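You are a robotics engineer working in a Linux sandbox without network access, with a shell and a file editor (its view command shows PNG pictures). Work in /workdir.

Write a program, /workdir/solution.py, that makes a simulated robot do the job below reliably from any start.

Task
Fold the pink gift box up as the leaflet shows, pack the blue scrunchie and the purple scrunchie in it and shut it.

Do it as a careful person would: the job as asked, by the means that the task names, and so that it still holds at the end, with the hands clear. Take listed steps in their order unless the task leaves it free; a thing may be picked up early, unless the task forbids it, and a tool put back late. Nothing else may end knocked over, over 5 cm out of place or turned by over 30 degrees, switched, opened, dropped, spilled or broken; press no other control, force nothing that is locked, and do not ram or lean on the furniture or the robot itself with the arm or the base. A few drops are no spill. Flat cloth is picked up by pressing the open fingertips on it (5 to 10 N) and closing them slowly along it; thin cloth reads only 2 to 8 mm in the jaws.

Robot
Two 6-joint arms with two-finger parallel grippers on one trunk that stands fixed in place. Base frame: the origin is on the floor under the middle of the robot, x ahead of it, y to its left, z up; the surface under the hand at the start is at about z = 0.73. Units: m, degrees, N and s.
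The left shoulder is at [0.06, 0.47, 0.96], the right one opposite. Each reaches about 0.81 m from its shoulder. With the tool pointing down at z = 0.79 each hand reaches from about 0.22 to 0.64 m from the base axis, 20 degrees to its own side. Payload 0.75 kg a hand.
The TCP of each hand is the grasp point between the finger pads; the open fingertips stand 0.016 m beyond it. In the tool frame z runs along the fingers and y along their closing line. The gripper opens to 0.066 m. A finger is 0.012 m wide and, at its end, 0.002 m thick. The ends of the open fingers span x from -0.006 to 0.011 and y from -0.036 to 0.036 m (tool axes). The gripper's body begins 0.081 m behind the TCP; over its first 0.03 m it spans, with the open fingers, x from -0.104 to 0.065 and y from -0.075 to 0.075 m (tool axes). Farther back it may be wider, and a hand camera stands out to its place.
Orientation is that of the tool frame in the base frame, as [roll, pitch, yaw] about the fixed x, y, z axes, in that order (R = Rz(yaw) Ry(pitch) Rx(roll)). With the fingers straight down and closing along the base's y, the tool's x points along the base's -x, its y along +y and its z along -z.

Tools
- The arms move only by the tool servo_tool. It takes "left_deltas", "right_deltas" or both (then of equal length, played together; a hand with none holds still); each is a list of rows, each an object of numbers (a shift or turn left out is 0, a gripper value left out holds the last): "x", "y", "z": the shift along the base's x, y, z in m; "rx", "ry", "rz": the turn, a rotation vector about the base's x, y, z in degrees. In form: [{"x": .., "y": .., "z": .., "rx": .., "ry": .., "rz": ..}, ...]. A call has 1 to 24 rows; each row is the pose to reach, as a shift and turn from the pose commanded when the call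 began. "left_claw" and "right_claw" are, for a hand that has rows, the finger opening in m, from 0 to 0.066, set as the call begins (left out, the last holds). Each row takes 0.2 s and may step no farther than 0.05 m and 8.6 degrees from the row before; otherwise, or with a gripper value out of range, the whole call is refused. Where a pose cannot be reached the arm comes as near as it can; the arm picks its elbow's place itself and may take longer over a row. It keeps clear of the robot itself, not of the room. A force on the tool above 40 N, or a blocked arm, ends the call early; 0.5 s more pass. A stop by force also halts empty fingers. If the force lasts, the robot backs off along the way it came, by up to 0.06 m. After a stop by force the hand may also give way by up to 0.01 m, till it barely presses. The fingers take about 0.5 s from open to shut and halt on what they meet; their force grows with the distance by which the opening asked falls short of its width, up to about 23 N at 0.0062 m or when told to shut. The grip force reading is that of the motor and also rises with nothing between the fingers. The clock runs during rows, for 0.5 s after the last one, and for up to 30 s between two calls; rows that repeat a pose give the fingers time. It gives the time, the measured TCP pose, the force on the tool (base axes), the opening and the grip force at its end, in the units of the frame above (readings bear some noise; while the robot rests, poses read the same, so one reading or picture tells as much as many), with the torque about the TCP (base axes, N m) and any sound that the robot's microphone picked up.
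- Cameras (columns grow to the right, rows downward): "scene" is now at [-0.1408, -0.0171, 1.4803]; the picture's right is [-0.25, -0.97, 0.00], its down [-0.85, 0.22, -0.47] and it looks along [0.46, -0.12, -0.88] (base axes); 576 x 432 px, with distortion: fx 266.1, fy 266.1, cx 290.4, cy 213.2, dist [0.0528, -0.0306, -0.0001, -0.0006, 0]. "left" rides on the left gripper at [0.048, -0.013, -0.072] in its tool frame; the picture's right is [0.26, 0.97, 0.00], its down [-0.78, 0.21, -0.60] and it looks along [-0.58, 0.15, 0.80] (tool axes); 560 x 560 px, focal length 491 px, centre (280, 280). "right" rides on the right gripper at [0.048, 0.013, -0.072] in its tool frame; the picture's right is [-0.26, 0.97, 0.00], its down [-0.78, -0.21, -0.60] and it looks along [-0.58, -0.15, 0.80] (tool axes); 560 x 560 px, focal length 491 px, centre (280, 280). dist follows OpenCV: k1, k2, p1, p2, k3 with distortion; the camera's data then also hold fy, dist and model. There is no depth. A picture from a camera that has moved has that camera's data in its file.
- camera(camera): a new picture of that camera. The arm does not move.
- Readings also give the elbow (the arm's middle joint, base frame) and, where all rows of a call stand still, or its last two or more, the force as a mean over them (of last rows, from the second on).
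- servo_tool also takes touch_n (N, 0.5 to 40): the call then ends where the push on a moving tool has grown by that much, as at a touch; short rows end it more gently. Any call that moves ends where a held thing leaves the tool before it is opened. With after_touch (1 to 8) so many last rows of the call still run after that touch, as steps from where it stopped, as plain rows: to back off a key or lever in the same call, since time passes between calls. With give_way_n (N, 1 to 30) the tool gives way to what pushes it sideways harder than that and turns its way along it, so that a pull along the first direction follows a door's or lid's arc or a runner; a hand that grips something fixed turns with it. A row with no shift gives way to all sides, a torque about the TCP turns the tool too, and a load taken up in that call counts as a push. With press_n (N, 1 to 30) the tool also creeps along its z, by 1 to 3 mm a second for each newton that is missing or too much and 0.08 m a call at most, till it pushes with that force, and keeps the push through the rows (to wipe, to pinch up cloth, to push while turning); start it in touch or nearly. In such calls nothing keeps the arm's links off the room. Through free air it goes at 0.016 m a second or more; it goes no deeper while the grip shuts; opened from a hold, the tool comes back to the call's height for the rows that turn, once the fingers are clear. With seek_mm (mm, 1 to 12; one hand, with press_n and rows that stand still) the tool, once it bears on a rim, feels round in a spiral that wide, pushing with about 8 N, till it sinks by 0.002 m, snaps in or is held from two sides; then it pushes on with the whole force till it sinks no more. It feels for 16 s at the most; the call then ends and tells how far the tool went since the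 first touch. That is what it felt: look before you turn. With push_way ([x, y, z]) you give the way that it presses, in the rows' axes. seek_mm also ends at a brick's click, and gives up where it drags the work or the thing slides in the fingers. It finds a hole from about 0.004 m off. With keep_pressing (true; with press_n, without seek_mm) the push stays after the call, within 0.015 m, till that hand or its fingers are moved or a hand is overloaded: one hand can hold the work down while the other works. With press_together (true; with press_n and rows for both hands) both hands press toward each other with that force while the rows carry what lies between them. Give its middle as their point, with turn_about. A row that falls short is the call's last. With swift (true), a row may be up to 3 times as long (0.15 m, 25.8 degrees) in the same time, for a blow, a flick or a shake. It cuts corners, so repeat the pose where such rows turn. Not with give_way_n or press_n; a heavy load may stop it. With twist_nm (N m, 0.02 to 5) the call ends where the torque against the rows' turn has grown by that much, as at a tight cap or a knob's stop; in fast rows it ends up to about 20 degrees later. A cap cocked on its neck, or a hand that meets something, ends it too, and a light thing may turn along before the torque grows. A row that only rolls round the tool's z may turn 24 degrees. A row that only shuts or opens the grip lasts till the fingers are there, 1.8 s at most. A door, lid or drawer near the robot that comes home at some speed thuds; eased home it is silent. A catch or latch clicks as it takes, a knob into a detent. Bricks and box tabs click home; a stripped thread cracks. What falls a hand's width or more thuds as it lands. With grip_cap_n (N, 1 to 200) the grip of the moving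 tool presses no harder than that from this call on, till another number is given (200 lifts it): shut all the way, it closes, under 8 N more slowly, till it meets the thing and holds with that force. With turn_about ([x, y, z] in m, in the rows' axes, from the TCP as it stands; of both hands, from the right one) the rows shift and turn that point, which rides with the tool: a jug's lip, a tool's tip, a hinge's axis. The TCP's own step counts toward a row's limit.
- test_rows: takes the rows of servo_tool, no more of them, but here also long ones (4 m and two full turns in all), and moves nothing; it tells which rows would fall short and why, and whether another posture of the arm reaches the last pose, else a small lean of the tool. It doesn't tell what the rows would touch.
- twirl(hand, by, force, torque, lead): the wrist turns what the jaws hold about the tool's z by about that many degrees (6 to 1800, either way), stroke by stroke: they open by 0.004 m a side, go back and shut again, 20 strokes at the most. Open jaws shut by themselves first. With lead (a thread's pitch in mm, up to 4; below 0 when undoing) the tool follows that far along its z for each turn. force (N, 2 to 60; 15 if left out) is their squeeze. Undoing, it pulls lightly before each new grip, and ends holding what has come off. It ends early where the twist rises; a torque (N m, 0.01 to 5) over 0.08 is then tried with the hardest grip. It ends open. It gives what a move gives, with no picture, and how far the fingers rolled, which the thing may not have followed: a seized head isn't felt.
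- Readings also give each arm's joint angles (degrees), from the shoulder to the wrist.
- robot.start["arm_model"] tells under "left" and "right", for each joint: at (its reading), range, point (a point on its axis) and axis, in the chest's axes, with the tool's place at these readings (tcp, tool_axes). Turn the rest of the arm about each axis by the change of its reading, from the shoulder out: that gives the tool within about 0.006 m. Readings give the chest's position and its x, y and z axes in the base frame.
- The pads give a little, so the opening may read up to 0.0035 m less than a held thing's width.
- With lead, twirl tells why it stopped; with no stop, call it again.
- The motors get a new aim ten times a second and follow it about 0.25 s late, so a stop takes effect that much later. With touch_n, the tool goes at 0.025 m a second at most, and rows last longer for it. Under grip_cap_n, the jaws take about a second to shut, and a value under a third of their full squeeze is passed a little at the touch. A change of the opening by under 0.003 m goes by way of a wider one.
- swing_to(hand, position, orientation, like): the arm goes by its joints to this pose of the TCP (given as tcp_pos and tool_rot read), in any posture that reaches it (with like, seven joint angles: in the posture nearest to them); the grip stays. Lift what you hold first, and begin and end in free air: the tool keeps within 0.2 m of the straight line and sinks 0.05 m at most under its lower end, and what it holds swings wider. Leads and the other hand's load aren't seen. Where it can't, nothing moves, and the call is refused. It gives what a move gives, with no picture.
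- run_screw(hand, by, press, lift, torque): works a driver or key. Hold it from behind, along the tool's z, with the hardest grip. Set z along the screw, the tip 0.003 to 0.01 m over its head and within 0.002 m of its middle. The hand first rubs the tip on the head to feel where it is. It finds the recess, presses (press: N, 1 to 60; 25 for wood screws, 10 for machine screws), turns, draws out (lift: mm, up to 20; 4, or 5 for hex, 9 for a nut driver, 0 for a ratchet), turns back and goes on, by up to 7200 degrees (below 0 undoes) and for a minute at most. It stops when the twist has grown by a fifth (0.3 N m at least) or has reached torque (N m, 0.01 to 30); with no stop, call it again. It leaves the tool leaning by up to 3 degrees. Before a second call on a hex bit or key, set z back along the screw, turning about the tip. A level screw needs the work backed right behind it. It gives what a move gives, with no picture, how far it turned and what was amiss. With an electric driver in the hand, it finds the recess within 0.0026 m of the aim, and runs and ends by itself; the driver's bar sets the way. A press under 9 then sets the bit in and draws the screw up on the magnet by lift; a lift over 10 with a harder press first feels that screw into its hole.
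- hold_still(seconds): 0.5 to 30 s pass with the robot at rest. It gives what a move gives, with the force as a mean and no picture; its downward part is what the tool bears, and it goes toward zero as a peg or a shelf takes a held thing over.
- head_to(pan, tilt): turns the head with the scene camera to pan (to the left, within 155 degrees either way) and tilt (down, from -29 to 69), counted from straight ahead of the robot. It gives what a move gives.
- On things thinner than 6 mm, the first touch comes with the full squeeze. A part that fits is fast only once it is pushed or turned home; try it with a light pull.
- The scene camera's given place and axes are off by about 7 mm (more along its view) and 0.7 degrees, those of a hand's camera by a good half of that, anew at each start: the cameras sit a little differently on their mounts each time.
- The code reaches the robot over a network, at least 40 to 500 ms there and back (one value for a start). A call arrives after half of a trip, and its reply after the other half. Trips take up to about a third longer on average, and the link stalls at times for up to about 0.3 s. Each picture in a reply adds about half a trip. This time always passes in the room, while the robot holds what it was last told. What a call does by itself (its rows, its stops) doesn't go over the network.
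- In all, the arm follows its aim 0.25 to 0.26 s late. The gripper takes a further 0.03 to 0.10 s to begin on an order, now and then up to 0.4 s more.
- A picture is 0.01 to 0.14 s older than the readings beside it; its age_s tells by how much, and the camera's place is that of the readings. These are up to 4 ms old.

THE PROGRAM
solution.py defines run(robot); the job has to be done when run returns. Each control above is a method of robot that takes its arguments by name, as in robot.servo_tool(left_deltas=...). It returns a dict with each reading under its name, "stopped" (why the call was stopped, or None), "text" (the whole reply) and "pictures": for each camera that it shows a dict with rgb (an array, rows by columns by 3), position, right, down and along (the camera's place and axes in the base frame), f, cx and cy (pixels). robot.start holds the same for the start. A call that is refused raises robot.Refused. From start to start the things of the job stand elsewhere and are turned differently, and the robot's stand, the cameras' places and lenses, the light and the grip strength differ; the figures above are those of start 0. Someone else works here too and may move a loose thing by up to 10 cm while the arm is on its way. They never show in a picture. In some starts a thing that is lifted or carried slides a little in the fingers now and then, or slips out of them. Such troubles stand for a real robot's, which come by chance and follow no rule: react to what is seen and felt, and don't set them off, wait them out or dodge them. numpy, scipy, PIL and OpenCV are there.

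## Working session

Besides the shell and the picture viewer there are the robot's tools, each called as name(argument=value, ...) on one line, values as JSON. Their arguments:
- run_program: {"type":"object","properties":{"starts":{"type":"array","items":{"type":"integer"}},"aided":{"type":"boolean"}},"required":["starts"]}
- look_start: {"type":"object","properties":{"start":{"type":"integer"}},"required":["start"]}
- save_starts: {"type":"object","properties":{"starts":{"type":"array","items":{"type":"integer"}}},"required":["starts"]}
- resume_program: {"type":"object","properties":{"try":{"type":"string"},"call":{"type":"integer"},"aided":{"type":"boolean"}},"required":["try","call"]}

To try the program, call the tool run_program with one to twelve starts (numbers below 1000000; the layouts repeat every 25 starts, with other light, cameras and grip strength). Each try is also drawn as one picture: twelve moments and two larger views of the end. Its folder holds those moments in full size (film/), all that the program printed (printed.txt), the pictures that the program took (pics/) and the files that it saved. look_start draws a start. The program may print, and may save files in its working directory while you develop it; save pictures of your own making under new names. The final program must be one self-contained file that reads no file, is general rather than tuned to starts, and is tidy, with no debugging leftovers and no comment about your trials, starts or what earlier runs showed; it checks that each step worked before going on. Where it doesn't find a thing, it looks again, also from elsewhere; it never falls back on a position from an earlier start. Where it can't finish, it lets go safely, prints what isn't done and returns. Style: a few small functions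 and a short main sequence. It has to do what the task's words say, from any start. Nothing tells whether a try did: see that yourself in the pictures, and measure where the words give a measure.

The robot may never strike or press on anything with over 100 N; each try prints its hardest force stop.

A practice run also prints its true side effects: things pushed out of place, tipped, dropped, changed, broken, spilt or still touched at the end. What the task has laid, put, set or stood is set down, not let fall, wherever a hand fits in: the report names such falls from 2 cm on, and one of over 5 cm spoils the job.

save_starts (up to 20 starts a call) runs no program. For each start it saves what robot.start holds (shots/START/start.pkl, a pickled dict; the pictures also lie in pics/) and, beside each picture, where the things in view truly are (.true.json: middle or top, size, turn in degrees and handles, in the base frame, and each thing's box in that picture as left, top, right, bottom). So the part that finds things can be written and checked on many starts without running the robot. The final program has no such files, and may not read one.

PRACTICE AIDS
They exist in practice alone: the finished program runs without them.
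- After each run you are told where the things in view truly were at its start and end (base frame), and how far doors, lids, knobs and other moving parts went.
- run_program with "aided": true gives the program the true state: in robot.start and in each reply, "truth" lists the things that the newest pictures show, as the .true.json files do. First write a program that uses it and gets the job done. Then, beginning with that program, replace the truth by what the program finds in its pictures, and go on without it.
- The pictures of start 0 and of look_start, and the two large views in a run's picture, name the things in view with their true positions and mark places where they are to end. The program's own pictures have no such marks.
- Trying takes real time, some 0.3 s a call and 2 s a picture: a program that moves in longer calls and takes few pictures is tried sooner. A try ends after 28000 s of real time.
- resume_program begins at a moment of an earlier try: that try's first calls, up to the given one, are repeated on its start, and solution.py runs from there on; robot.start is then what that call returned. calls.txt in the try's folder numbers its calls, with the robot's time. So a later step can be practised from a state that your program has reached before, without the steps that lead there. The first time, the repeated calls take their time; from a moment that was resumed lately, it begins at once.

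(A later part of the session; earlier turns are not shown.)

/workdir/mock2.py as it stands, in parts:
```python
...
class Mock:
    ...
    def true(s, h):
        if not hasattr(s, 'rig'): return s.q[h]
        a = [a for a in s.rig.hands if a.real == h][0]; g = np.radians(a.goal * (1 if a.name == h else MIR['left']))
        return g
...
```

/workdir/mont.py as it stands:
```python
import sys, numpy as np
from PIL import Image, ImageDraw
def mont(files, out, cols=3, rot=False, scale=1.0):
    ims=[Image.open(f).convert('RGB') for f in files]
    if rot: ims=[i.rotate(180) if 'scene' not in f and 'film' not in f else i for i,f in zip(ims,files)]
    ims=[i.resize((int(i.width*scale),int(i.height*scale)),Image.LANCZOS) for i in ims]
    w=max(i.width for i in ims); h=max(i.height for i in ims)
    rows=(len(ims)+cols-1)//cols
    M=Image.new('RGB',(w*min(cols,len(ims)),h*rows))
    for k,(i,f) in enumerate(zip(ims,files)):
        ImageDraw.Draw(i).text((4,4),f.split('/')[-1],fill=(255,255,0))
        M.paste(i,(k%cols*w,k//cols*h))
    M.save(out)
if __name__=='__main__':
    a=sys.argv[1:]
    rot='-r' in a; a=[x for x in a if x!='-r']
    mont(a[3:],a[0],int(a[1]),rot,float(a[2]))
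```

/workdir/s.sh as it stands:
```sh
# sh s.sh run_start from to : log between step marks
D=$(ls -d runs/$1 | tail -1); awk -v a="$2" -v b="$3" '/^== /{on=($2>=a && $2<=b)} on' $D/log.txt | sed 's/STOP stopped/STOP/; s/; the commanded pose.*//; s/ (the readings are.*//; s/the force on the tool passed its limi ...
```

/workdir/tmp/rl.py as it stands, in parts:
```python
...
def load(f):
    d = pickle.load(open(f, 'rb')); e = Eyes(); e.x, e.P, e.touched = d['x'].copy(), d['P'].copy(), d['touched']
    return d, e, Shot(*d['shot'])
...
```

```bash
cd /workdir; for s in 26 30 35 41 39 37 44 46; do echo "=== $s"; sh s.sh 052_start$s 4 5 | head -48; done
```

```text
=== 26
== 4 the inner wall call 228
232 look r [57 0 0] j[1 -1 0] [383 -40 -0] err[-2 2 -0] inner:0/0 nbe:87/96 
236 pin l[0 -1 1] w0.0 F12 
238 look r [57 0 0] j[-0 1 -0] [383 -40 -0] err[-3 3 -0] nbe:87/96 
  felt -0.3 bias 2.3
  felt -0.2 bias 2.6
247  shut r[0 -2 0] w59.6 F11 
251  crimp 33 r[-1 -4 -2] w56.0 F17 top=27 inner=15
256 look r [57 0 0] j[-0 -1 -0] [383 -40 -0] err[-3 2 -0] inner:9/-0 nbe:87/96 top=8 inner=-0
262 pin l[-2 -2 1] w0.0 F12 
265  shoved r[4 1 9] w0.0 F18 top=134 inner=10
272 pin l[1 -0 1] w0.0 F14 top=69 inner=6
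275 look r [49 0 5] j[-6 -5 -1] [382 -35 3] err[-5 5 -0] top:32/69 inner:43/6 nbe:87/96 
== 5 the front wall call 275
277 look r [71 3 0] j[-1 2 1] [383 -36 3] err[-4 4 -0] front:1/0 top:35/69 inner:42/6 nbe:87/96 
279 look r [70 2 0] j[-0 0 0] [383 -37 3] err[-4 3 -0] top:36/69 inner:41/6 nbe:87/96 
287 look r [66 1 0] j[0 0 -0] [383 -37 3] err[-4 2 -0] front:17/16 top:36/70 inner:42/6 nbe:87/96 front=16
289 look r [66 1 0] j[0 0 -0] [383 -37 3] err[-4 2 -0] top:36/70 inner:42/6 nbe:87/96 
294  raised r[2 1 4] w66.0 F4 front=91
295  down r[1 1 0] w56.2 F4 nfe=96
296  down r[-2 1 0] w47.4 F3 
297  down r[0 1 0] w43.6 F4 front=87
298  down r[2 0 1] w38.8 F3 top=84
299  down r[3 1 5] w31.8 F5 front=91 top=93 inner=10
300  down r[3 2 8] w25.4 F10 top=99 inner=21
301  down r[3 2 9] w17.2 F9 nfe=92 inner=49 ffe=92
302  down r[3 3 9] w14.4 F9 inner=58
303  eased r[1 2 2] w14.2 F-8 
304  eased r[1 1 0] w14.0 F-9 nfe=90 ffe=90
305  eased r[1 1 1] w14.0 F-8 inner=60 back=2
306  eased r[1 1 1] w13.8 F-8 
307  eased r[1 1 2] w13.6 F-8 
312 look r [95 6 0] j[-2 0 -0] [386 -37 3] err[-1 1 -0] front:52/52 top:36/70 inner:42/34 nbe:87/96 front=52 top=70 inner=34
314 BADLOOK r [35 15 0] j[0 -0 -0] [386 -37 3] err[-1 1 -0] top:36/70 inner:42/34 nbe:87/96 
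search True (236, 12, 0) [383.7 -36.3   2.9]
317 BADLOOK r [36 16 0] j[0 0 0] [384 -36 3] err[-3 2 -0] top:37/70 inner:42/34 nbe:87/96 
search True (250, 10, 0) [383.9 -36.5   3. ]
320 BADLOOK r [37 16 0] j[0 0 0] [384 -36 3] err[-3 2 -0] top:37/70 inner:41/34 nbe:87/96 
search True (243, 17, 0) [384.  -36.4   3.1]
323 BADLOOK r [36 17 0] j[0 0 0] [384 -36 3] err[-3 2 0] top:37/70 inner:42/34 nbe:87/96 
search True (246, 21, 0) [384.  -36.3   3. ]
UNFINISHED Unfinished('the box could not be made out') the front wall
333 END back=0
=== 30
== 4 the inner wall call 244
248 look r [149 2 0] j[-1 0 0] [426 -64 -1] err[3 3 0] nbe:86/95 
drag right -1 9
251  pinch r[1 -1 -0] w1.8 F3 
256 look r [96 10 0] j[-5 -1 0] [387 -38 1] err[6 4 2] nbe:86/95 
258 look r [55 0 2] j[2 -2 1] [386 -36 0] err[5 6 1] inner:0/0 nbe:86/95 
262 pin l[-2 -0 -1] w0.0 F13 
264 look r [55 0 0] j[2 -1 -1] [384 -36 -0] err[3 6 1] nbe:86/95 
  felt -0.2 bias 1.5
  felt 0.7 bias 1.7
273  shut r[0 -3 0] w57.2 F10 
277  crimp 33 r[-0 -6 -1] w54.6 F18 top=21 inner=21
282 look r [56 0 0] j[1 -0 -0] [383 -36 -0] err[1 5 -0] inner:10/4 nbe:86/95 top=5 inner=4
288 pin l[-2 0 -0] w0.0 F13 
291  shoved r[2 1 3] w0.0 F8 top=18 inner=150
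298 pin l[-0 -0 -0] w0.0 F10 top=9 inner=78
301 look r [39 2 0] j[-3 -1 -0] [383 -35 1] err[2 4 0] top:31/8 inner:55/78 nbe:86/95 
== 5 the front wall call 301
303 look r [63 3 0] j[1 -1 -0] [383 -34 1] err[2 5 0] front:0/0 top:30/8 inner:55/78 nbe:86/95 
305 look r [63 4 0] j[0 -0 -0] [382 -34 1] err[1 5 0] top:30/8 inner:56/78 nbe:86/95 
313 look r [62 4 0] j[-2 -0 0] [383 -33 2] err[2 5 1] front:10/15 top:28/8 inner:55/69 nbe:86/95 inner=69 front=15
315 look r [62 3 0] j[-0 -0 0] [383 -32 2] err[2 6 1] top:27/8 inner:55/69 nbe:86/95 
320  raised r[1 2 4] w66.0 F5 front=90 ffe=90
321  down r[1 1 1] w56.1 F4 ffe=93
322  down r[1 1 -0] w47.3 F2 front=87
323  down r[-1 -1 -2] w34.1 F4 inner=83 front=91
324  down r[1 -0 1] w39.2 F4 inner=92 front=86
325  down r[1 -0 2] w32.6 F4 top=11 inner=109
326  down r[1 1 3] w24.6 F6 nfe=90 inner=124 ffe=89
327 STOP in row 4 (right): left
331  down r[1 2 4] w16.7 F8 top=23 inner=132 front=90
332  down r[1 2 3] w11.4 F3 top=40 inner=128
333  eased r[-0 1 -0] w10.3 F-8 top=46
334  eased r[-0 0 -1] w9.7 F-9 top=49 inner=124
335  pushed r[0 -1 2] w7.9 F15 top=57
338  held r[1 2 2] w7.9 F2 inner=121
345  ridge r[0 2 1] w8.6 F-9 l[-2 1 1] w0.0 F20 top=60
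346  ridge r[0 2 1] w8.6 F-9 l[-1 0 1] w0.0 F27 
347  released r[1 3 5] w30.6 F-4 l[-1 1 0] w0.0 F24 top=65 inner=83
348  ridge r[2 3 6] w30.6 F-3 l[-1 1 -1] w0.0 F22 top=71 inner=78
349  ridge r[2 3 6] w30.6 F-4 l[-1 2 -2] w0.0 F29 top=85
350  ridge r[2 3 6] w30.6 F-4 l[-1 2 -2] w0.0 F32 
357 look r [108 12 1] j[2 -3 -0] [382 -29 2] err[3 -0 1] front:56/52 top:83/43 inner:97/75 nbe:86/95 top=43 inner=75 front=52
361 pin l[1 -0 -1] w0.0 F11 
363 BADLOOK r [32 17 0] j[-0 1 0] [382 -29 2] err[3 -0 1] top:83/43 inner:97/75 nbe:86/95 
search True (131, 23, 0) [380.6 -24.7   1.6]
366 BADLOOK r [36 17 0] j[0 0 0] [381 -25 2] err[2 4 1] top:82/43 inner:97/75 nbe:86/95 
search True (124, 22, 0) [380.9 -24.7   1.8]
=== 35
== 4 the inner wall call 238
242 look r [65 0 1] j[1 -1 0] [374 -38 -0] err[2 2 -0] inner:0/0 nfe:87/56 nbe:86/95 
246 pin l[0 -1 0] w0.0 F11 
248 look r [65 0 0] j[0 -1 0] [373 -37 -0] err[1 3 -0] nfe:87/56 nbe:86/95 
  felt 0.1 bias 2.8
  felt 0.2 bias 2.7
257  shut r[-1 -2 -0] w58.4 F12 
261  crimp 33 r[-0 -4 -1] w55.3 F19 top=17 inner=25
266 look r [67 0 0] j[-3 -2 -0] [374 -35 1] err[1 2 -0] inner:12/8 nfe:87/56 nbe:86/95 top=3 inner=8
272 pin l[-1 -0 0] w0.0 F10 
275  shoved r[3 1 5] w0.0 F10 nfe=80 top=13 inner=148
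282 pin l[1 0 0] w0.0 F13 nfe=72 top=6 inner=76
285 look r [59 1 1] j[0 -2 0] [371 -33 2] err[0 1 -0] top:27/6 inner:55/76 nfe:87/72 nbe:86/95 
== 5 the front wall call 285
287 look r [69 1 0] j[-0 -0 -0] [371 -32 2] err[0 2 0] front:0/0 top:27/6 inner:55/76 nfe:87/72 nbe:86/95 
289 look r [70 1 0] j[0 -0 0] [371 -32 2] err[0 2 0] top:26/6 inner:56/76 nfe:87/72 nbe:86/95 
297 look r [112 0 0] j[-1 3 0] [371 -34 3] err[0 -0 1] front:14/16 top:26/6 inner:57/72 ns:89/80 nfe:87/72 nbe:86/95 front=16 ns=8
299 look r [110 1 0] j[1 -1 -0] [371 -34 3] err[-0 0 1] top:25/6 inner:57/72 ns:89/80 nfe:87/72 nbe:86/95 
304  raised r[0 1 -0] w66.1 F-1 nfe=93 front=90 ns=76
305  down r[0 2 3] w56.0 F4 
306  down r[-1 -0 0] w47.6 F2 nfe=89 front=87
307  down r[-1 0 0] w42.7 F4 inner=77
308  down r[-0 1 2] w38.8 F6 nfe=92 front=91 inner=87
309 STOP in row 4 (right): left
310 STOP (right): left
316  down r[2 1 3] w32.2 F6 nfe=89 front=86 ns=84 inner=108
317  down r[1 3 3] w24.8 F5 front=90 top=11 inner=123 ffe=91
318  down r[1 4 5] w18.5 F4 top=23 inner=127
319  down r[1 5 5] w15.4 F5 top=31 ns=87
320  eased r[-2 3 -0] w14.3 F-10 top=35
321  eased r[-2 3 -1] w14.0 F-10 
322  eased r[-2 3 -1] w13.6 F-10 
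323  eased r[-2 3 -1] w13.6 F-9 
324  eased r[-2 2 -1] w11.5 F-9 top=41
329 look r [107 3 0] j[-2 -1 1] [373 -32 2] err[3 1 0] front:53/52 inner:58/77 nbe:86/95 nfe=85 front=52 top=20 inner=77
331 look r [44 10 0] j[1 0 0] [373 -32 2] err[3 1 0] inner:59/77 nbe:86/95 
336  raised r[0 -0 -3] w66.1 F-6 nfe=89 front=86
337  down r[-1 1 1] w56.3 F-3 
338  down r[-1 -0 1] w47.6 F2 
339  down r[1 -0 0] w42.7 F4 
340  down r[1 0 1] w38.8 F4 inner=82
341  down r[2 1 1] w35.3 F4 top=23 inner=98
342  down r[1 1 1] w23.8 F4 front=89 top=26 inner=117
343  down r[0 2 2] w17.5 F5 top=33 inner=124
344  down r[0 2 2] w12.3 F5 top=43
345  eased r[0 1 -1] w10.9 F-10 top=48
346  eased r[0 1 -1] w8.8 F-8 top=54
347  pushed r[0 -0 4] w8.0 F18 top=58 inner=121
=== 41
== 4 the inner wall call 215
219 look r [56 0 0] j[1 -0 0] [375 -45 -1] err[6 2 1] inner:0/-0 nbe:87/94 
223 pin l[-0 -1 -0] w0.0 F11 
225 look r [56 0 0] j[0 -1 0] [374 -44 -1] err[5 3 1] nbe:87/94 
  felt 0.4 bias 1.6
  felt -0.3 bias 1.2
234  shut r[-1 -2 -0] w59.1 F11 
238  crimp 33 r[-1 -3 -1] w56.0 F18 inner=20 top=23
243 look r [58 0 0] j[-3 -1 -1] [374 -43 -0] err[3 3 1] inner:13/5 nbe:87/94 inner=5 top=7
249 pin l[-1 -0 -0] w0.0 F12 
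252  shoved r[4 2 10] w0.0 F20 inner=18 top=127
259 pin l[1 2 -0] w0.0 F12 inner=10 top=64
262 look r [49 0 2] j[-1 -4 -0] [373 -40 1] err[3 4 1] top:31/64 inner:43/10 nbe:87/94 
== 5 the front wall call 262
264 look r [71 3 0] j[-1 2 0] [373 -40 1] err[3 4 1] front:0/0 top:34/64 inner:43/10 nbe:87/94 
266 look r [71 3 0] j[-0 0 0] [373 -41 1] err[3 3 1] top:34/64 inner:42/10 nbe:87/94 
274 look r [70 1 0] j[1 0 -0] [373 -41 1] err[3 3 1] front:16/16 top:35/65 inner:42/10 nbe:87/94 front=16
276 look r [72 2 0] j[0 0 0] [373 -42 1] err[3 2 1] top:35/65 inner:42/10 nbe:87/94 
281  raised r[1 1 4] w65.9 F8 front=91
282  down r[0 0 -1] w56.2 F3 nfe=94
283  down r[-1 1 -1] w47.3 F3 front=88
284  down r[-0 0 1] w43.5 F4 
285  down r[1 1 1] w38.8 F6 top=78
286  down r[2 1 4] w31.9 F6 inner=19 top=86 front=91
287  down r[3 1 5] w24.1 F7 inner=30 top=98
288  down r[3 1 6] w16.9 F7 inner=54
289  down r[3 3 7] w15.0 F8 inner=58 ffe=91 nfe=91
290  eased r[2 2 -1] w15.0 F-9 
291  eased r[2 2 -1] w14.8 F-9 
292  eased r[2 2 -1] w14.8 F-9 
293  eased r[2 2 -1] w14.6 F-9 inner=60
294  eased r[1 1 -1] w14.6 F-10 
299 look r [107 0 0] j[-2 0 0] [375 -42 1] err[5 1 1] front:53/52 top:35/65 inner:42/34 nbe:87/94 inner=34 top=65 front=52
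301 look r [39 13 0] j[8 0 -0] [366 -42 1] err[-4 1 1] top:35/65 inner:43/34 nbe:87/94 
306  raised r[0 -0 0] w65.9 F3 front=88
307  down r[-2 0 -1] w56.0 F4 ffe=94 nfe=94
308  down r[-0 2 0] w47.1 F4 
309  down r[1 -1 0] w43.3 F4 
310  down r[3 -1 1] w39.5 F6 
311  down r[3 1 3] w31.9 F6 top=76
312  down r[3 -1 3] w22.8 F6 inner=46 top=94 ffe=90 nfe=90
313 STOP in row 4 (right): left
317  down r[-0 1 -1] w17.7 F1 inner=63 top=96
318  down r[-0 4 1] w16.9 F1 
319  eased r[-0 4 -1] w16.9 F-9 
320  eased r[-0 4 -1] w16.9 F-9 
321  eased r[-0 4 -1] w16.9 F-9 
322  eased r[-0 4 -1] w16.7 F-9 inner=66
=== 39
== 4 the inner wall call 238
242 look r [67 0 0] j[1 -1 -0] [371 -41 -0] err[4 -1 -0] inner:0/0 nbe:86/95 
246 pin l[-0 -1 1] w0.0 F16 
248 look r [66 1 0] j[-0 1 0] [371 -42 -0] err[3 -1 -0] nbe:86/95 
  felt 0.4 bias 2.3
  felt -0.2 bias 1.9
257  shut r[-2 -2 -0] w58.5 F9 
261  crimp 33 r[-1 0 -5] w40.2 F7 inner=6
266 look r [66 0 0] j[-0 -0 -0] [371 -42 -0] err[3 -1 -0] inner:7/6 nbe:86/94 
272 pin l[-2 -2 2] w0.0 F14 
275  shoved r[3 1 6] w0.0 F13 top=9 inner=150
282 pin l[2 -0 2] w0.0 F12 top=3 inner=77
285 look r [61 0 1] j[-3 1 -0] [370 -42 1] err[2 -1 -1] top:26/3 inner:54/77 nbe:86/94 
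== 5 the front wall call 285
287 look r [70 2 0] j[0 -0 -0] [370 -42 2] err[2 -1 -0] front:0/0 top:25/3 inner:55/77 nbe:86/94 
289 look r [70 2 0] j[0 0 0] [370 -42 2] err[2 -1 -0] top:25/3 inner:55/77 nbe:86/94 
297 look r [114 1 0] j[-1 -1 0] [370 -41 2] err[2 -1 0] front:16/17 top:25/3 inner:55/76 nbe:86/94 front=17
299 look r [77 1 0] j[-0 0 -0] [370 -41 2] err[2 -1 0] top:24/3 inner:55/76 nbe:86/94 
304  raised r[1 1 2] w66.0 F4 front=90 nfe=91
305  down r[-1 0 0] w56.1 F4 nfe=94 ns=87
306  down r[-1 1 1] w47.4 F4 
307  down r[-0 1 1] w43.5 F4 front=88
308  down r[2 1 2] w38.7 F5 inner=92
309  down r[3 1 3] w30.3 F5 top=6 inner=112
310  down r[2 1 3] w22.8 F6 inner=132 nfe=90 ffe=90 fs=87
311  down r[2 2 5] w17.4 F6 top=22 front=90
312  down r[2 3 5] w12.9 F7 top=35 inner=128
313  eased r[1 2 0] w10.8 F-9 top=44 inner=125
314  eased r[1 1 -1] w8.7 F-10 top=51
315  pushed r[1 -0 2] w7.8 F13 top=57 inner=122
318  held r[-0 1 1] w7.8 F-1 
325  ridge r[-0 1 4] w8.4 F-7 l[-2 0 4] w0.0 F19 top=60 inner=119
326  ridge r[-0 2 4] w8.7 F-7 l[-2 0 4] w0.0 F26 
327  released r[1 3 4] w29.7 F-3 l[-2 1 3] w0.0 F24 top=66 inner=82
328  ridge r[1 3 5] w29.7 F-3 l[-2 1 2] w0.0 F23 top=70 inner=78
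329  ridge r[2 3 5] w29.7 F-4 l[-2 2 1] w0.0 F28 top=85
330  ridge r[2 3 5] w29.7 F-3 l[-2 2 1] w0.0 F31 
337 look r [155 0 4] j[-1 -7 0] [370 -34 3] err[4 -4 -0] front:54/52 top:83/43 inner:97/74 nbe:86/94 top=43 inner=74 front=52
341 pin l[-2 -0 2] w0.0 F12 
343 look r [43 16 0] j[-1 -0 0] [369 -33 3] err[3 -3 0] top:83/43 inner:97/74 nbe:86/94 
348  raised r[2 0 -1] w65.7 F3 front=86
349  down r[-2 0 -1] w55.8 F4 
350  down r[-0 -0 0] w47.1 F3 
351  down r[2 0 1] w43.2 F5 
352  down r[3 -1 1] w39.6 F4 front=82
353  down r[3 -0 1] w32.1 F3 inner=78
354  down r[3 1 2] w24.3 F4 top=51 inner=92 front=87
355  down r[2 1 2] w14.4 F4 top=58 inner=108 front=90
=== 37
== 4 the inner wall call 240
244 look r [57 0 0] j[0 -1 -1] [370 -35 -1] err[0 1 1] inner:0/-0 nfe:87/94 nbe:87/94 
248 pin l[-1 0 -1] w0.0 F12 
250 look r [57 0 0] j[-0 -1 0] [371 -34 -2] err[2 1 -1] nfe:87/94 nbe:87/94 
  felt 0.3 bias 2.4
  felt 0.5 bias 2.1
259  shut r[0 -2 -0] w58.7 F12 
263  crimp 33 r[0 -5 -1] w55.3 F17 inner=26 top=16
268 look r [57 0 0] j[0 -1 -0] [370 -33 -1] err[0 1 -0] inner:10/7 nfe:87/94 nbe:87/94 inner=7 top=1
274 pin l[-2 2 -1] w0.0 F12 
277  shoved r[4 1 5] w0.0 F11 inner=151 top=11
284 pin l[2 0 -1] w0.0 F14 inner=77 top=5
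287 look r [51 1 1] j[-2 -0 0] [369 -33 0] err[1 -1 0] top:32/5 inner:51/77 nfe:87/94 nbe:87/94 
== 5 the front wall call 287
289 look r [69 1 1] j[1 -2 -1] [368 -32 0] err[-0 0 0] front:-0/0 top:30/5 inner:52/77 nfe:87/94 nbe:87/94 
291 look r [71 1 0] j[0 -0 0] [368 -31 0] err[-0 1 0] top:29/5 inner:53/77 nfe:87/94 nbe:87/94 
299 look r [62 15 0] j[-0 -2 0] [368 -29 0] err[-0 2 -1] front:20/16 top:30/4 inner:52/76 nfe:87/94 nbe:87/94 front=16
301 look r [64 9 0] j[0 1 0] [367 -29 0] err[-1 2 -1] top:30/4 inner:52/76 nfe:87/94 nbe:87/94 
306  raised r[3 -0 2] w66.0 F4 front=91
307  down r[2 -0 0] w56.0 F4 fs=87
308  down r[1 0 -1] w47.5 F2 
309  down r[-1 -0 0] w43.5 F4 
310  down r[4 0 1] w39.0 F4 inner=94
311  down r[3 -1 2] w35.0 F4 inner=112 front=87
312 STOP in row 3 (left): left
316  down r[3 -0 2] w24.3 F4 inner=130 top=9 front=90 ffe=90 nfe=90
317  down r[3 0 3] w17.5 F7 top=26
318  down r[2 1 3] w12.5 F6 inner=127 top=40
319  eased r[1 -2 -1] w8.3 F-9 inner=124 top=54
320  pushed r[1 -3 4] w7.7 F20 inner=121 top=58
323  held r[1 3 1] w8.0 F5 
330  ridge r[1 1 1] w8.5 F-8 l[-1 -1 2] w0.0 F18 top=61
331  ridge r[1 1 1] w8.5 F-9 l[-1 -1 2] w0.0 F25 inner=117
332  released r[1 2 3] w30.5 F-5 l[-1 0 1] w0.0 F22 inner=82 top=71
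333  ridge r[1 2 3] w30.5 F-4 l[-1 1 0] w0.0 F20 inner=78 top=77 ns=89
334  ridge r[1 2 3] w30.5 F-5 l[-1 3 -2] w0.0 F25 top=84
335  ridge r[1 2 3] w30.5 F-4 l[-1 3 -2] w0.0 F32 fs=89
342 look r [146 0 2] j[-2 -6 -0] [369 -24 0] err[-1 -2 -1] front:54/52 top:83/42 inner:97/75 inner=75 top=42 front=52 ns=86
346 pin l[1 -1 -0] w0.0 F13 
348 look r [43 17 0] j[-2 -1 -0] [370 -23 1] err[0 -1 -0] top:83/42 inner:97/75 
353  raised r[0 -0 1] w65.8 F4 inner=72 front=88 nfe=93
354  down r[-0 1 -1] w56.0 F2 ffe=94
355  down r[-1 -0 -1] w47.3 F3 
356  down r[-1 0 2] w43.5 F4 
357  down r[2 -1 1] w39.5 F4 front=84
358  down r[2 -1 1] w32.0 F4 inner=79 top=45
359  down r[0 -0 0] w24.3 F2 inner=95 top=51 front=88 ffe=89 nfe=89
360  down r[1 0 1] w18.2 F4 inner=105 top=56
=== 44
== 4 the inner wall call 265
269 look r [186 1 0] j[-0 0 -0] [368 -38 -1] err[-1 1 0] nbe:87/95 
drag right -1 9
272  pinch r[-0 0 1] w1.9 F3 
277 look r [181 3 0] j[0 -0 -0] [380 -40 0] err[-0 0 0] nbe:87/95 
279 look r [57 0 1] j[1 -2 1] [379 -38 0] err[-1 2 0] inner:0/-0 nbe:87/95 
283 pin l[-0 -1 1] w0.0 F12 
285 look r [57 0 0] j[1 -1 -0] [378 -37 -0] err[-2 3 -0] nbe:87/95 
  felt 0.7 bias 2.1
  felt 0.4 bias 1.4
294  shut r[-1 -2 0] w59.0 F12 
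298  crimp 33 r[-1 -4 -3] w37.8 F14 
303 look r [57 0 0] j[0 -1 -0] [378 -37 -0] err[-2 2 -0] inner:1/-0 nbe:87/95 
  felt -0.3 bias 1.4
  felt 0.4 bias 1.7
312  shut r[-1 -3 0] w56.7 F8 
316  crimp 33 r[-1 -6 -1] w54.2 F20 inner=25 top=17
321 look r [57 0 0] j[-1 0 -0] [378 -37 0] err[-2 2 0] inner:9/6 nbe:87/95 inner=6 top=2
327 pin l[-3 -0 1] w0.0 F12 
330  shoved r[3 2 5] w0.0 F9 inner=148 top=12
337 pin l[3 0 2] w0.0 F13 inner=77 top=5
340 look r [51 0 1] j[-2 -2 0] [376 -35 2] err[-3 -1 -0] top:33/5 inner:50/77 nbe:87/95 
== 5 the front wall call 340
342 look r [69 1 1] j[1 -2 -1] [376 -33 2] err[-3 1 -0] front:0/0 top:30/5 inner:51/77 nbe:87/95 
344 look r [70 2 0] j[0 -0 0] [375 -33 2] err[-4 1 -0] top:30/5 inner:52/77 nbe:87/95 
352 look r [76 1 0] j[-2 -0 0] [376 -32 2] err[-3 2 0] front:14/16 top:29/5 inner:51/74 nbe:87/95 front=16
354 look r [76 2 0] j[-0 -0 0] [376 -31 2] err[-3 3 0] top:29/5 inner:51/74 nbe:87/95 
359  raised r[2 1 4] w65.9 F3 front=91
360  down r[1 1 3] w56.1 F4 nfe=95
361  down r[-3 0 -1] w47.5 F3 
362  down r[-0 0 -1] w43.5 F4 
363  down r[2 -1 1] w38.9 F5 front=88 inner=95
364  down r[2 -0 4] w32.1 F4 inner=108
365  down r[2 -2 3] w19.1 F5 nfe=90 front=90 inner=135 top=11 ffe=90
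366  down r[2 1 5] w16.8 F6 inner=132 top=21
367  down r[2 2 5] w12.6 F6 top=34
368  eased r[-1 -1 -1] w10.9 F-8 inner=127 top=42
369  eased r[-1 -1 -1] w10.5 F-9 top=45
370  eased r[-1 -1 -1] w10.1 F-11 
371  eased r[-1 -2 1] w8.6 F-10 inner=124 top=52
372  pushed r[-1 -3 2] w8.0 F16 top=57
375  held r[1 -0 0] w8.0 F10 inner=120
382  ridge r[0 -0 0] w8.4 F-5 l[0 -1 2] w0.0 F19 top=61
383  ridge r[0 -0 0] w8.6 F-6 l[-0 0 1] w0.0 F24 inner=117
384  released r[-1 -1 1] w29.6 F-4 l[-0 1 0] w0.0 F21 inner=85 top=72
385  ridge r[-2 -1 1] w29.6 F-3 l[-1 3 -1] w0.0 F21 inner=77 top=82
386  ridge r[-1 -1 1] w29.6 F-3 l[-1 4 -2] w0.0 F27 top=85
387  ridge r[-2 -1 2] w29.6 F-3 l[-1 3 -2] w0.0 F32 
=== 46
== 4 the inner wall call 224
228 look r [61 0 0] j[1 -2 -0] [373 -38 -4] err[-1 4 0] inner:0/-0 nbe:86/95 
232 pin l[-1 -2 0] w0.0 F14 
234 look r [66 0 0] j[-1 1 0] [373 -38 -4] err[-2 5 0] nbe:86/95 
  felt -0.8 bias 0.9
  felt 0.0 bias 1.7
243  shut r[-0 -2 0] w57.3 F11 
247  crimp 33 r[-0 -5 -1] w54.5 F19 top=18 inner=24
252 look r [66 0 0] j[-0 -0 -0] [373 -38 -3] err[-2 4 1] inner:9/6 nbe:86/95 top=3 inner=6
258 pin l[-2 -3 2] w0.0 F13 
261  shoved r[3 1 5] w0.0 F9 top=14 inner=149
268 pin l[2 -2 1] w0.0 F13 top=7 inner=76
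271 look r [46 0 1] j[-5 -0 -1] [374 -37 -1] err[-3 3 -0] top:29/7 inner:54/76 nbe:86/95 
== 5 the front wall call 271
273 look r [69 1 0] j[0 -1 -0] [374 -37 -1] err[-3 3 -0] front:1/0 top:28/7 inner:54/76 nbe:86/95 
275 look r [71 1 0] j[-0 -0 0] [374 -36 -1] err[-3 4 -0] top:28/7 inner:55/76 nbe:86/95 
283 look r [58 13 0] j[-0 -1 1] [374 -35 -1] err[-3 4 -0] front:20/16 top:29/7 inner:54/74 nbe:86/95 front=16 inner=74
285 look r [59 10 0] j[0 0 0] [374 -35 -1] err[-3 4 -0] top:29/7 inner:54/74 nbe:86/95 
290  raised r[1 1 4] w65.9 F5 front=90
291  down r[-1 0 0] w56.1 F3 nfe=95
292  down r[-0 2 0] w47.3 F5 
293  down r[0 0 0] w43.5 F5 front=88 inner=78
294  down r[2 1 2] w38.6 F4 inner=91
295  down r[2 0 3] w35.6 F5 inner=108
296  down r[3 0 3] w23.9 F5 nfe=90 top=11 inner=128 ffe=90
297  down r[3 2 5] w17.5 F7 front=90 top=20 inner=132
298  down r[3 2 5] w12.7 F6 top=36 inner=129
299  eased r[2 1 -1] w11.8 F-10 top=41
300  eased r[2 0 -1] w9.7 F-10 top=47 inner=126
301  pushed r[2 -1 3] w7.8 F18 top=56 inner=123
304  held r[0 0 1] w7.8 F4 
311  ridge r[-0 1 3] w9.0 F-9 l[-2 -3 4] w0.0 F22 top=65 inner=115
312  ridge r[-0 2 3] w9.0 F-7 l[-3 -2 3] w0.0 F24 top=72 inner=108
313  released r[1 3 5] w30.0 F-4 l[-3 -1 2] w0.0 F25 top=81 inner=98 CLICK
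320 look r [179 1 0] j[-3 -2 0] [375 -33 -0] err[-0 3 1] front:93/90 nbe:86/95 
```

```bash
cd /workdir; sed -n '/^def roll_front/,/^def fold_front/p' tmp/src_051/d_fold.py; for d in runs/051_* runs/049_* runs/048_*; do echo "=== $d"; sh s.sh $(basename $d) 4 5 | grep -v "look\|felt\|pin \|search" | sed -n '/shoved/,$p' | head -24; done
```

```text
def roll_front(rig, start):
    """The outer finger raises the front wall; then the closing jaws roll the inner wall down over the ears."""
    hand, crease = rig.right, Crease((52, -62.1), (0, -1), (1, 0), -8)

    def pose(t):
        d, z = np.interp(t, [20, 50, 90], [48, 42, 39]) * ray(t) + 1.5 * ray(t - 90) + [0, 1.5]
        return crease.pose(d, z - np.interp(t, [20, 50], [9, 0]), np.interp(t, [20, 50], [-40, -45]), -OPEN)

    hand.go(crease.pose(68, 60, -30, -OPEN), crease.pose(64, 8, -40, -OPEN), load=0, claw=OPEN)
    for angles in ((20, 30, 40, 50), (60, 70), (80, 90), (90,)):
        hand.go(*map(pose, angles), step=10, fix=10 * (angles[0] > 20))
    note(' raised', hand)  #D
    for z, tilt, w in ((39, -45, 58), (35, -38, 52), (27.7, -30, 48), (23.4, -22, 40.5), (20.3, -13, 31),
                       (18.4, -6, 23.4), (15.8, -2, 16), (14, 0, 0)):
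        hand.go(*[crease.pose(1.5, z, tilt, -max(w, 10))] * 2, claw=w, fix=6)
        note(' down', hand)  #D
    hand.go(*[crease.pose(1.5, 12, 0, -10)] * 3, load=15)
    note(' pushed', hand)  #D


def seat_front(rig):
    """The other hand presses the rolled wall down till its tabs drop into their slots."""
    hand, presser, R = rig.right, rig.left, leaning(8, -25, 270)
    held = hand.at()
    hand.go(held, held, load=0)
    presser.travel(pointing(-45, -59, 60, R))
    presser.go(*[pointing(-45, -59, 52, R)] * 2)
    presser.go(*[pointing(-45, -59, 54, R)] * 2, load=12)
    hand.stay(claw=7)
    for force in (18, 24, 28):
        presser.go(*[pointing(-45, -58, 52, R)] * 2, load=force)
        note(' ridge', hand, presser)  #D
    hand.stay(claw=30)
    note(' released', hand, presser)  #D
    presser.rise(90)
    presser.travel(pointing(-18, 60, 90, leaning(0, -42)))
    hand.rise()
    for name, angle in (('front', 90), ('top', 83), ('inner', 97)):
        rig.eyes.expect(name, angle)


def fold_front(rig):
=== runs/051_start1
258  shoved r[5 2 13] w0.0 F24 inner=48 top=97
=== runs/051_start14
241  shoved r[4 -0 4] w0.0 F8 top=15 inner=151
drag right -1 9
256  pinch r[1 0 -0] w1.9 F3 
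=== runs/051_start16
234  shoved r[4 -0 4] w0.0 F8 inner=147 top=17
=== runs/051_start19
250  shoved r[5 2 12] w0.0 F24 inner=44 top=102
=== runs/051_start4
253  shoved r[5 2 8] w0.0 F15 inner=14 top=133
=== runs/051_start5
222  shoved r[3 -1 6] w0.0 F19 top=15 inner=144
=== runs/049_start0
222  shoved r[3 -0 5] w0.0 F14 inner=148 top=12
=== runs/048_start0
```

```bash
cd /workdir; for s in 37 39 44; do echo "=== $s"; sh s.sh 052_start$s 5 5 | tail -n +31 | head -22; done; echo; echo === 44; sh s.sh 052_start44 1 1 | head -30; sh s.sh 052_start44 9 9 | head -24; echo === 46;  sh s.sh 052_start46 1 1 | head -20; sh s.sh 052_start46 9 9 | head -24
```

```text
=== 37
356  down r[-1 0 2] w43.5 F4 
357  down r[2 -1 1] w39.5 F4 front=84
358  down r[2 -1 1] w32.0 F4 inner=79 top=45
359  down r[0 -0 0] w24.3 F2 inner=95 top=51 front=88 ffe=89 nfe=89
360  down r[1 0 1] w18.2 F4 inner=105 top=56
361  down r[0 1 0] w8.0 F3 inner=118 top=61 front=90
362  pushed r[1 1 5] w8.0 F21 
365  held r[0 1 1] w8.0 F-1 
372  ridge r[-1 0 1] w8.8 F-9 l[-3 0 -0] w0.0 F20 inner=112 top=68
373  ridge r[-1 1 2] w8.8 F-8 l[-3 1 -0] w0.0 F23 inner=108 top=72
374  released r[0 2 4] w29.7 F-4 l[-3 1 -2] w0.0 F23 inner=97 top=83 ns=89 CLICK
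381 look r [183 0 0] j[1 -4 0] [369 -19 1] err[0 2 0] front:93/90 
=== 39
351  down r[2 0 1] w43.2 F5 
352  down r[3 -1 1] w39.6 F4 front=82
353  down r[3 -0 1] w32.1 F3 inner=78
354  down r[3 1 2] w24.3 F4 top=51 inner=92 front=87
355  down r[2 1 2] w14.4 F4 top=58 inner=108 front=90
356  down r[2 2 2] w8.1 F5 top=64 inner=116
357  pushed r[2 2 5] w8.1 F21 
360  held r[-0 0 1] w8.1 F4 
367  ridge r[1 0 1] w8.7 F-7 l[-2 0 3] w0.0 F18 top=68 inner=112
368  ridge r[1 1 2] w9.0 F-9 l[-2 1 2] w0.0 F22 top=77 inner=104
369  released r[1 2 2] w30.0 F-4 l[-2 2 1] w0.0 F24 top=83 inner=97 CLICK
376 look r [192 1 0] j[-1 -3 0] [368 -31 4] err[4 -1 -0] front:94/90 nbe:86/94 
=== 44
406  down r[-1 -1 -0] w55.9 F4 
407  down r[-0 -0 -1] w47.0 F3 
408  down r[0 0 0] w43.3 F4 
409  down r[2 -1 0] w39.7 F4 front=83
410  down r[2 -2 1] w31.9 F4 inner=78 top=47
411  down r[-0 0 1] w24.6 F2 front=86 inner=91 top=53
412  down r[-0 1 2] w16.0 F3 inner=104 top=60
413  down r[0 1 2] w8.2 F3 front=90 inner=114 top=65
414  pushed r[1 1 5] w8.2 F17 
417  held r[-0 1 1] w8.2 F2 
424  ridge r[-0 1 1] w8.6 F-7 l[-1 1 1] w0.0 F18 inner=111 top=69
425  ridge r[-1 1 1] w8.8 F-7 l[-2 1 0] w0.0 F22 inner=103 top=77
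426  released r[-0 2 2] w29.8 F-4 l[-2 2 -0] w0.0 F24 inner=98 top=83 CLICK
433 look r [187 0 0] j[0 -2 0] [378 -25 2] err[-2 2 -0] front:95/90 nbe:87/95 

=== 44
== 1 clearing the table call 28
scene blue [ 529.  -395.6] [ 531. -397.  -26.]
clear blue {'place': array([ 529. , -395.6]), 'spot': None}
scene purple [392.3 175.6] [393. 177. -90.]
clear purple {'place': array([392.3, 175.6]), 'spot': array([528, 248])}
left purple [391.6 177.3]
39  lifted l[-1 -0 -2] w54.6 F-6 
44  set down l[-1 1 -1] w62.8 F4 
46 STOP in row 6 (right): force at 57 N
BLOCKED moving the purple scrunchie aside left
51 STOP in row 5 (right): force at 40 N
scene purple None [527. 247. -73.]
56 STOP in row 5 (right): force at 55 N
BLOCKED moving the purple scrunchie aside left
61 STOP in row 5 (right): force at 40 N
scene purple None [527. 247. -73.]
66 STOP in row 6 (right): force at 49 N
BLOCKED moving the purple scrunchie aside left
71 STOP in row 5 (right): force at 52 N
scene purple None [527. 247. -73.]
76 STOP in row 6 (right): force at 51 N
BLOCKED moving the purple scrunchie aside left
81 STOP in row 5 (right): force at 45 N
scene purple None [527. 247. -73.]
86 STOP in row 6 (right): force at 40 N
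BLOCKED moving the purple scrunchie aside left
scene purple [526.7 245.7] [527. 247. -73.]
clear purple {'place': array([526.7, 245.7]), 'spot': None}
== 9 the scrunchies call 635
search True (409, 0, 0) [374.3 -48.6  -1.2]
scene blue [ 528.6 -393.7] [ 531. -397.  -26.]
scene purple [524.  247.1] [527. 247. -73.]
right blue [ 533.4 -393. ]
649  lifted r[0 -2 -1] w56.1 F-5 
654  set down r[-1 -0 -4] w64.0 F1 
search True (409, 0, 0) [374.4 -48.9  -1.2]
scene blue [408.9 -49.6] [409. -52. -37.]
scene purple [523.4 246.6] [527. 247. -73.]
left purple [523.9 249.3]
667 STOP in row 4 (right): force at 40 N
BLOCKED packing the scrunchies left
search True (439, 0, 0) [374.8 -48.4  -1.2]
scene blue [408.7 -50.2] [409. -52. -37.]
scene purple [523.1 246. ] [527. 247. -73.]
left purple [524.  249.2]
687 STOP in row 5 (right): force at 40 N
BLOCKED packing the scrunchies left
692 STOP in row 5 (right): force at 40 N
696 STOP in row 6 (right): force at 50 N
BLOCKED packing the scrunchies left
701 STOP in row 5 (right): force at 40 N
705 STOP in row 6 (right): force at 40 N
=== 46
== 1 clearing the table call 23
scene blue [539.9 461.6] [544. 461.  12.]
clear blue {'place': array([539.9, 461.6]), 'spot': None}
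scene purple [ 333.7 -205.2] [ 334. -208.  138.]
clear purple {'place': array([ 333.7, -205.2]), 'spot': array([ 532, -252])}
right purple [ 334.8 -207.1]
34  lifted r[1 -1 -0] w56.0 F-6 
38 STOP in row 7 (right): force at 47 N
BLOCKED moving the purple scrunchie aside right
scene purple [ 537.3 -252.6] [ 538. -256.  117.]
clear purple {'place': array([ 537.3, -252.6]), 'spot': None}
== 9 the scrunchies call 511
search True (425, 1, 0) [378.  -43.3  -1.1]
scene blue [537.1 464.2] [544. 461.  12.]
scene purple [ 537.6 -251.1] [ 538. -256.  117.]
left blue [537.8 465.4]
525  lifted l[-1 1 -2] w54.6 F-5 
530  set down l[-1 -0 -1] w62.6 F2 
search True (411, 2, 0) [368.4 -43.5  -0.3]
scene blue [340.8 -36.5] [341. -41. -77.]
scene purple [ 537.4 -251.2] [ 538. -256.  117.]
right purple [ 539.2 -250.4]
543 STOP in row 4 (right): force at 40 N
BLOCKED packing the scrunchies right
search True (428, 1, 0) [368.6 -43.3  -0.3]
scene blue [340.8 -36.4] [341. -41. -77.]
scene purple [ 537.4 -251.1] [ 538. -256.  117.]
right purple [ 538.9 -250.5]
561 STOP in row 3 (right): force at 40 N
BLOCKED packing the scrunchies right
search True (434, 2, 0) [368.5 -43.4  -0.3]
scene blue [340.8 -36.3] [341. -41. -77.]
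scene purple [ 537.7 -251.4] [ 538. -256.  117.]
right purple [ 539.3 -250.3]
578 STOP in row 4 (right): force at 40 N
```

```bash
cd /workdir; ls runs/052_start46 | grep -v look | head -30; ls runs/052_start46/pics | tr '\n' ' ' | cut -c1-1500; sed -n '36,40p;540,545p' runs/052_start46/calls.txt | cut -c1-400; grep -n "FOOT" mock2.py | head
```

```text
calls.txt
film
film.png
log.txt
mark0.pkl
mark1.pkl
mark2.pkl
mark3.pkl
mark4.pkl
mark5.pkl
mark6.pkl
mark7.pkl
mark8.pkl
mark9.pkl
pics
printed.txt
solution.py
000_left.json 000_left.png 000_right.json 000_right.png 000_scene.json 000_scene.png 006_scene.json 006_scene.png 008_left.json 008_left.png 011_left.json 011_left.png 013_left.json 013_left.png 016_left.json 016_left.png 020_right.json 020_right.png 022_right.json 022_right.png 025_right.json 025_right.png 027_right.json 027_right.png 030_scene.json 030_scene.png 031_scene.json 031_scene.png 032_scene.json 032_scene.png 037_right.json 037_right.png 056_scene.json 056_scene.png 059_left.json 059_left.png 066_left.json 066_left.png 087_left.json 087_left.png 108_left.json 108_left.png 120_left.json 120_left.png 127_right.json 127_right.png 136_right.json 136_right.png 138_right.json 138_right.png 145_right.json 145_right.png 165_right.json 165_right.png 176_right.json 176_right.png 182_right.json 182_right.png 199_right.json 199_right.png 203_left.json 203_left.png 220_left.json 220_left.png 224_right.json 224_right.png 241_right.json 241_right.png 245_left.json 245_left.png 262_left.json 262_left.png 266_right.json 266_right.png 273_right.json 273_right.png 292_right.json 292_right.png 312_right.json 312_right.png 314_right.json 314_right.png 316_right.json 316_right.png 325_right.json 325_right.png 327_right.json 327_right.png 364_right.json 364_right.png 366_left.json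 366_left.png 374_left.json 374_left.png 391_left.json 391_left.png 425_left.json 425_left.png 433_left.json 433_left.png 439_right.json 439_right.png 447_right.json 447_right.png 449_left.json 449_left.png 456
36 69.9 s servo_tool
37 71.5 s servo_tool
38 73.6 s servo_tool
39 74.5 s swing_to
40 75.4 s swing_to
540 948.9 s servo_tool
541 950.0 s servo_tool
542 950.1 s camera
543 952.1 s servo_tool
544 953.0 s swing_to
545 953.8 s swing_to
6:FOOT = {3: (.55, .19, .60, -.22), 13: (.60, .14, .53, -.27), 14: (.57, .06, .51, -.36), 16: (.53, .15, .555, -.27), 12: (.53, .30, .62, -.11), 19: (.56, .24, .65, -.17), 24: (.57, .30, .63, -.11), 22: (.59, .27, .65, -.14), 7: (.60, .12, .61, -.3), 6: (.59, .14, .59, -.28), 17: (.62, .36, .60, -.06), 4: (.59, .19, .60, -.22), 10: (.63, .15, .56, -.26), 18: (.62, .1, .60, -.3), 8: (.63, .05, .61, -.37), 21: (.64, .25, .73, -.16), 0: (.72, .15, .66, -.26), 1: (.66, .15, .61, -.26), 11: (.6, .12, .66, -.3), 20: (.63, .33, .65, -.08)}
12:        if k in FOOT:
13:            a, b = np.reshape(FOOT[k], (2, 2)); n = np.array([a[1] - b[1], b[0] - a[0]]); n /= np.linalg.norm(n)
```

```bash
cd /workdir; ls runs/052_start46/pics | grep png | tail -42 | tr '\n' ' '; python3 mont.py tmp/m.png 2 1 runs/052_start46/pics/030_scene.png runs/052_start46/pics/056_scene.png runs/052_start44/pics/000_scene.png runs/052_start46/pics/000_scene.png
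```

```text
557_left.png 563_left.png 568_scene.png 569_scene.png 570_scene.png 574_left.png 589_scene.png 590_scene.png 591_scene.png 595_right.png 606_scene.png 607_scene.png 608_scene.png 612_right.png 624_scene.png 625_scene.png 626_scene.png 630_right.png 641_scene.png 642_scene.png 643_scene.png 647_right.png 659_scene.png 660_scene.png 661_scene.png 665_right.png 676_scene.png 677_scene.png 678_scene.png 682_right.png 693_scene.png 694_scene.png 695_scene.png 699_right.png 711_scene.png 712_scene.png 713_scene.png 717_right.png 728_scene.png 729_scene.png 730_scene.png 733_scene.png 
```

View /workdir/tmp/m.png

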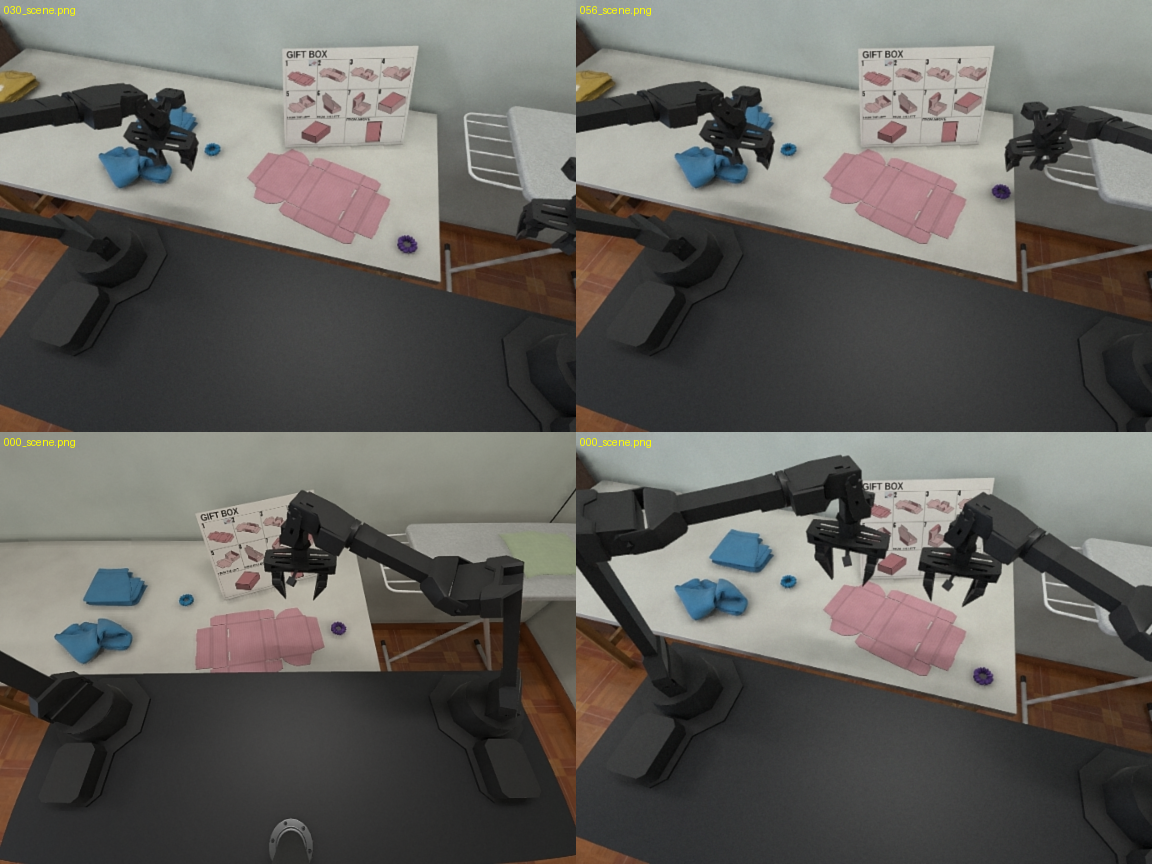

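```bash
cd /workdir; ls runs/052_start46/film runs/052_start44/film | tr '\n' ' '; ls runs/052_start44/pics | grep png | sed -n '15,30p' | tr '\n' ' '; python3 - <<'E'
import json,glob
for f in ['shots/21/pics/000_scene.true.json']:
    import os
    print(os.listdir('shots')[:30])
    for g in glob.glob('shots/21/**/*scene.true.json',recursive=True):
        d=json.load(open(g)); d=d if isinstance(d,list) else d.get('things',d)
        for t in d:
            if 'gift box' not in t['name'] or t['name']=='pink gift box': print(t)
E
```

```text
runs/052_start44/film: 00_0s.png 01_79s.png 02_141s.png 03_351s.png 04_541s.png 05_823s.png 06_1126s.png 07_1230s.png 08_1298s.png 09_1327s.png 10_1350s.png 11_1355s.png  runs/052_start46/film: 00_0s.png 01_81s.png 02_206s.png 03_418s.png 04_709s.png 05_943s.png 06_989s.png 07_1033s.png 08_1056s.png 09_1078s.png 10_1121s.png 11_1125s.png 038_scene.png 039_scene.png 044_right.png 069_scene.png 080_scene.png 091_scene.png 102_scene.png 111_scene.png 113_left.png 120_left.png 141_left.png 152_left.png 157_left.png 166_left.png 169_left.png 176_left.png ['3', '23', '8', '5', '17', '21', '9', '2', '11', '13', '6', '14', '19', '24', '7', '0', '22', '20', '10', '18', '15', '12', '16', '4', '1']
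{'name': 'pink gift box', 'centre': [0.451, 0.027, 0.731], 'size': [0.173, 0.128, 0.003], 'yaw': -15.0, 'tilt': 0, 'foot_top_z': [0.73, 0.733], 'box': [259, 177, 305, 220]}
{'name': 'blue scrunchie', 'centre': [0.544, 0.462, 0.739], 'size': [0.057, 0.057, 0.019], 'yaw': 12.0, 'tilt': 0, 'foot_top_z': [0.73, 0.749], 'box': [163, 172, 178, 184]}
{'name': 'purple scrunchie', 'centre': [0.334, -0.208, 0.739], 'size': [0.057, 0.057, 0.019], 'yaw': 138.0, 'tilt': 0, 'foot_top_z': [0.73, 0.749], 'box': [343, 215, 360, 230]}
```

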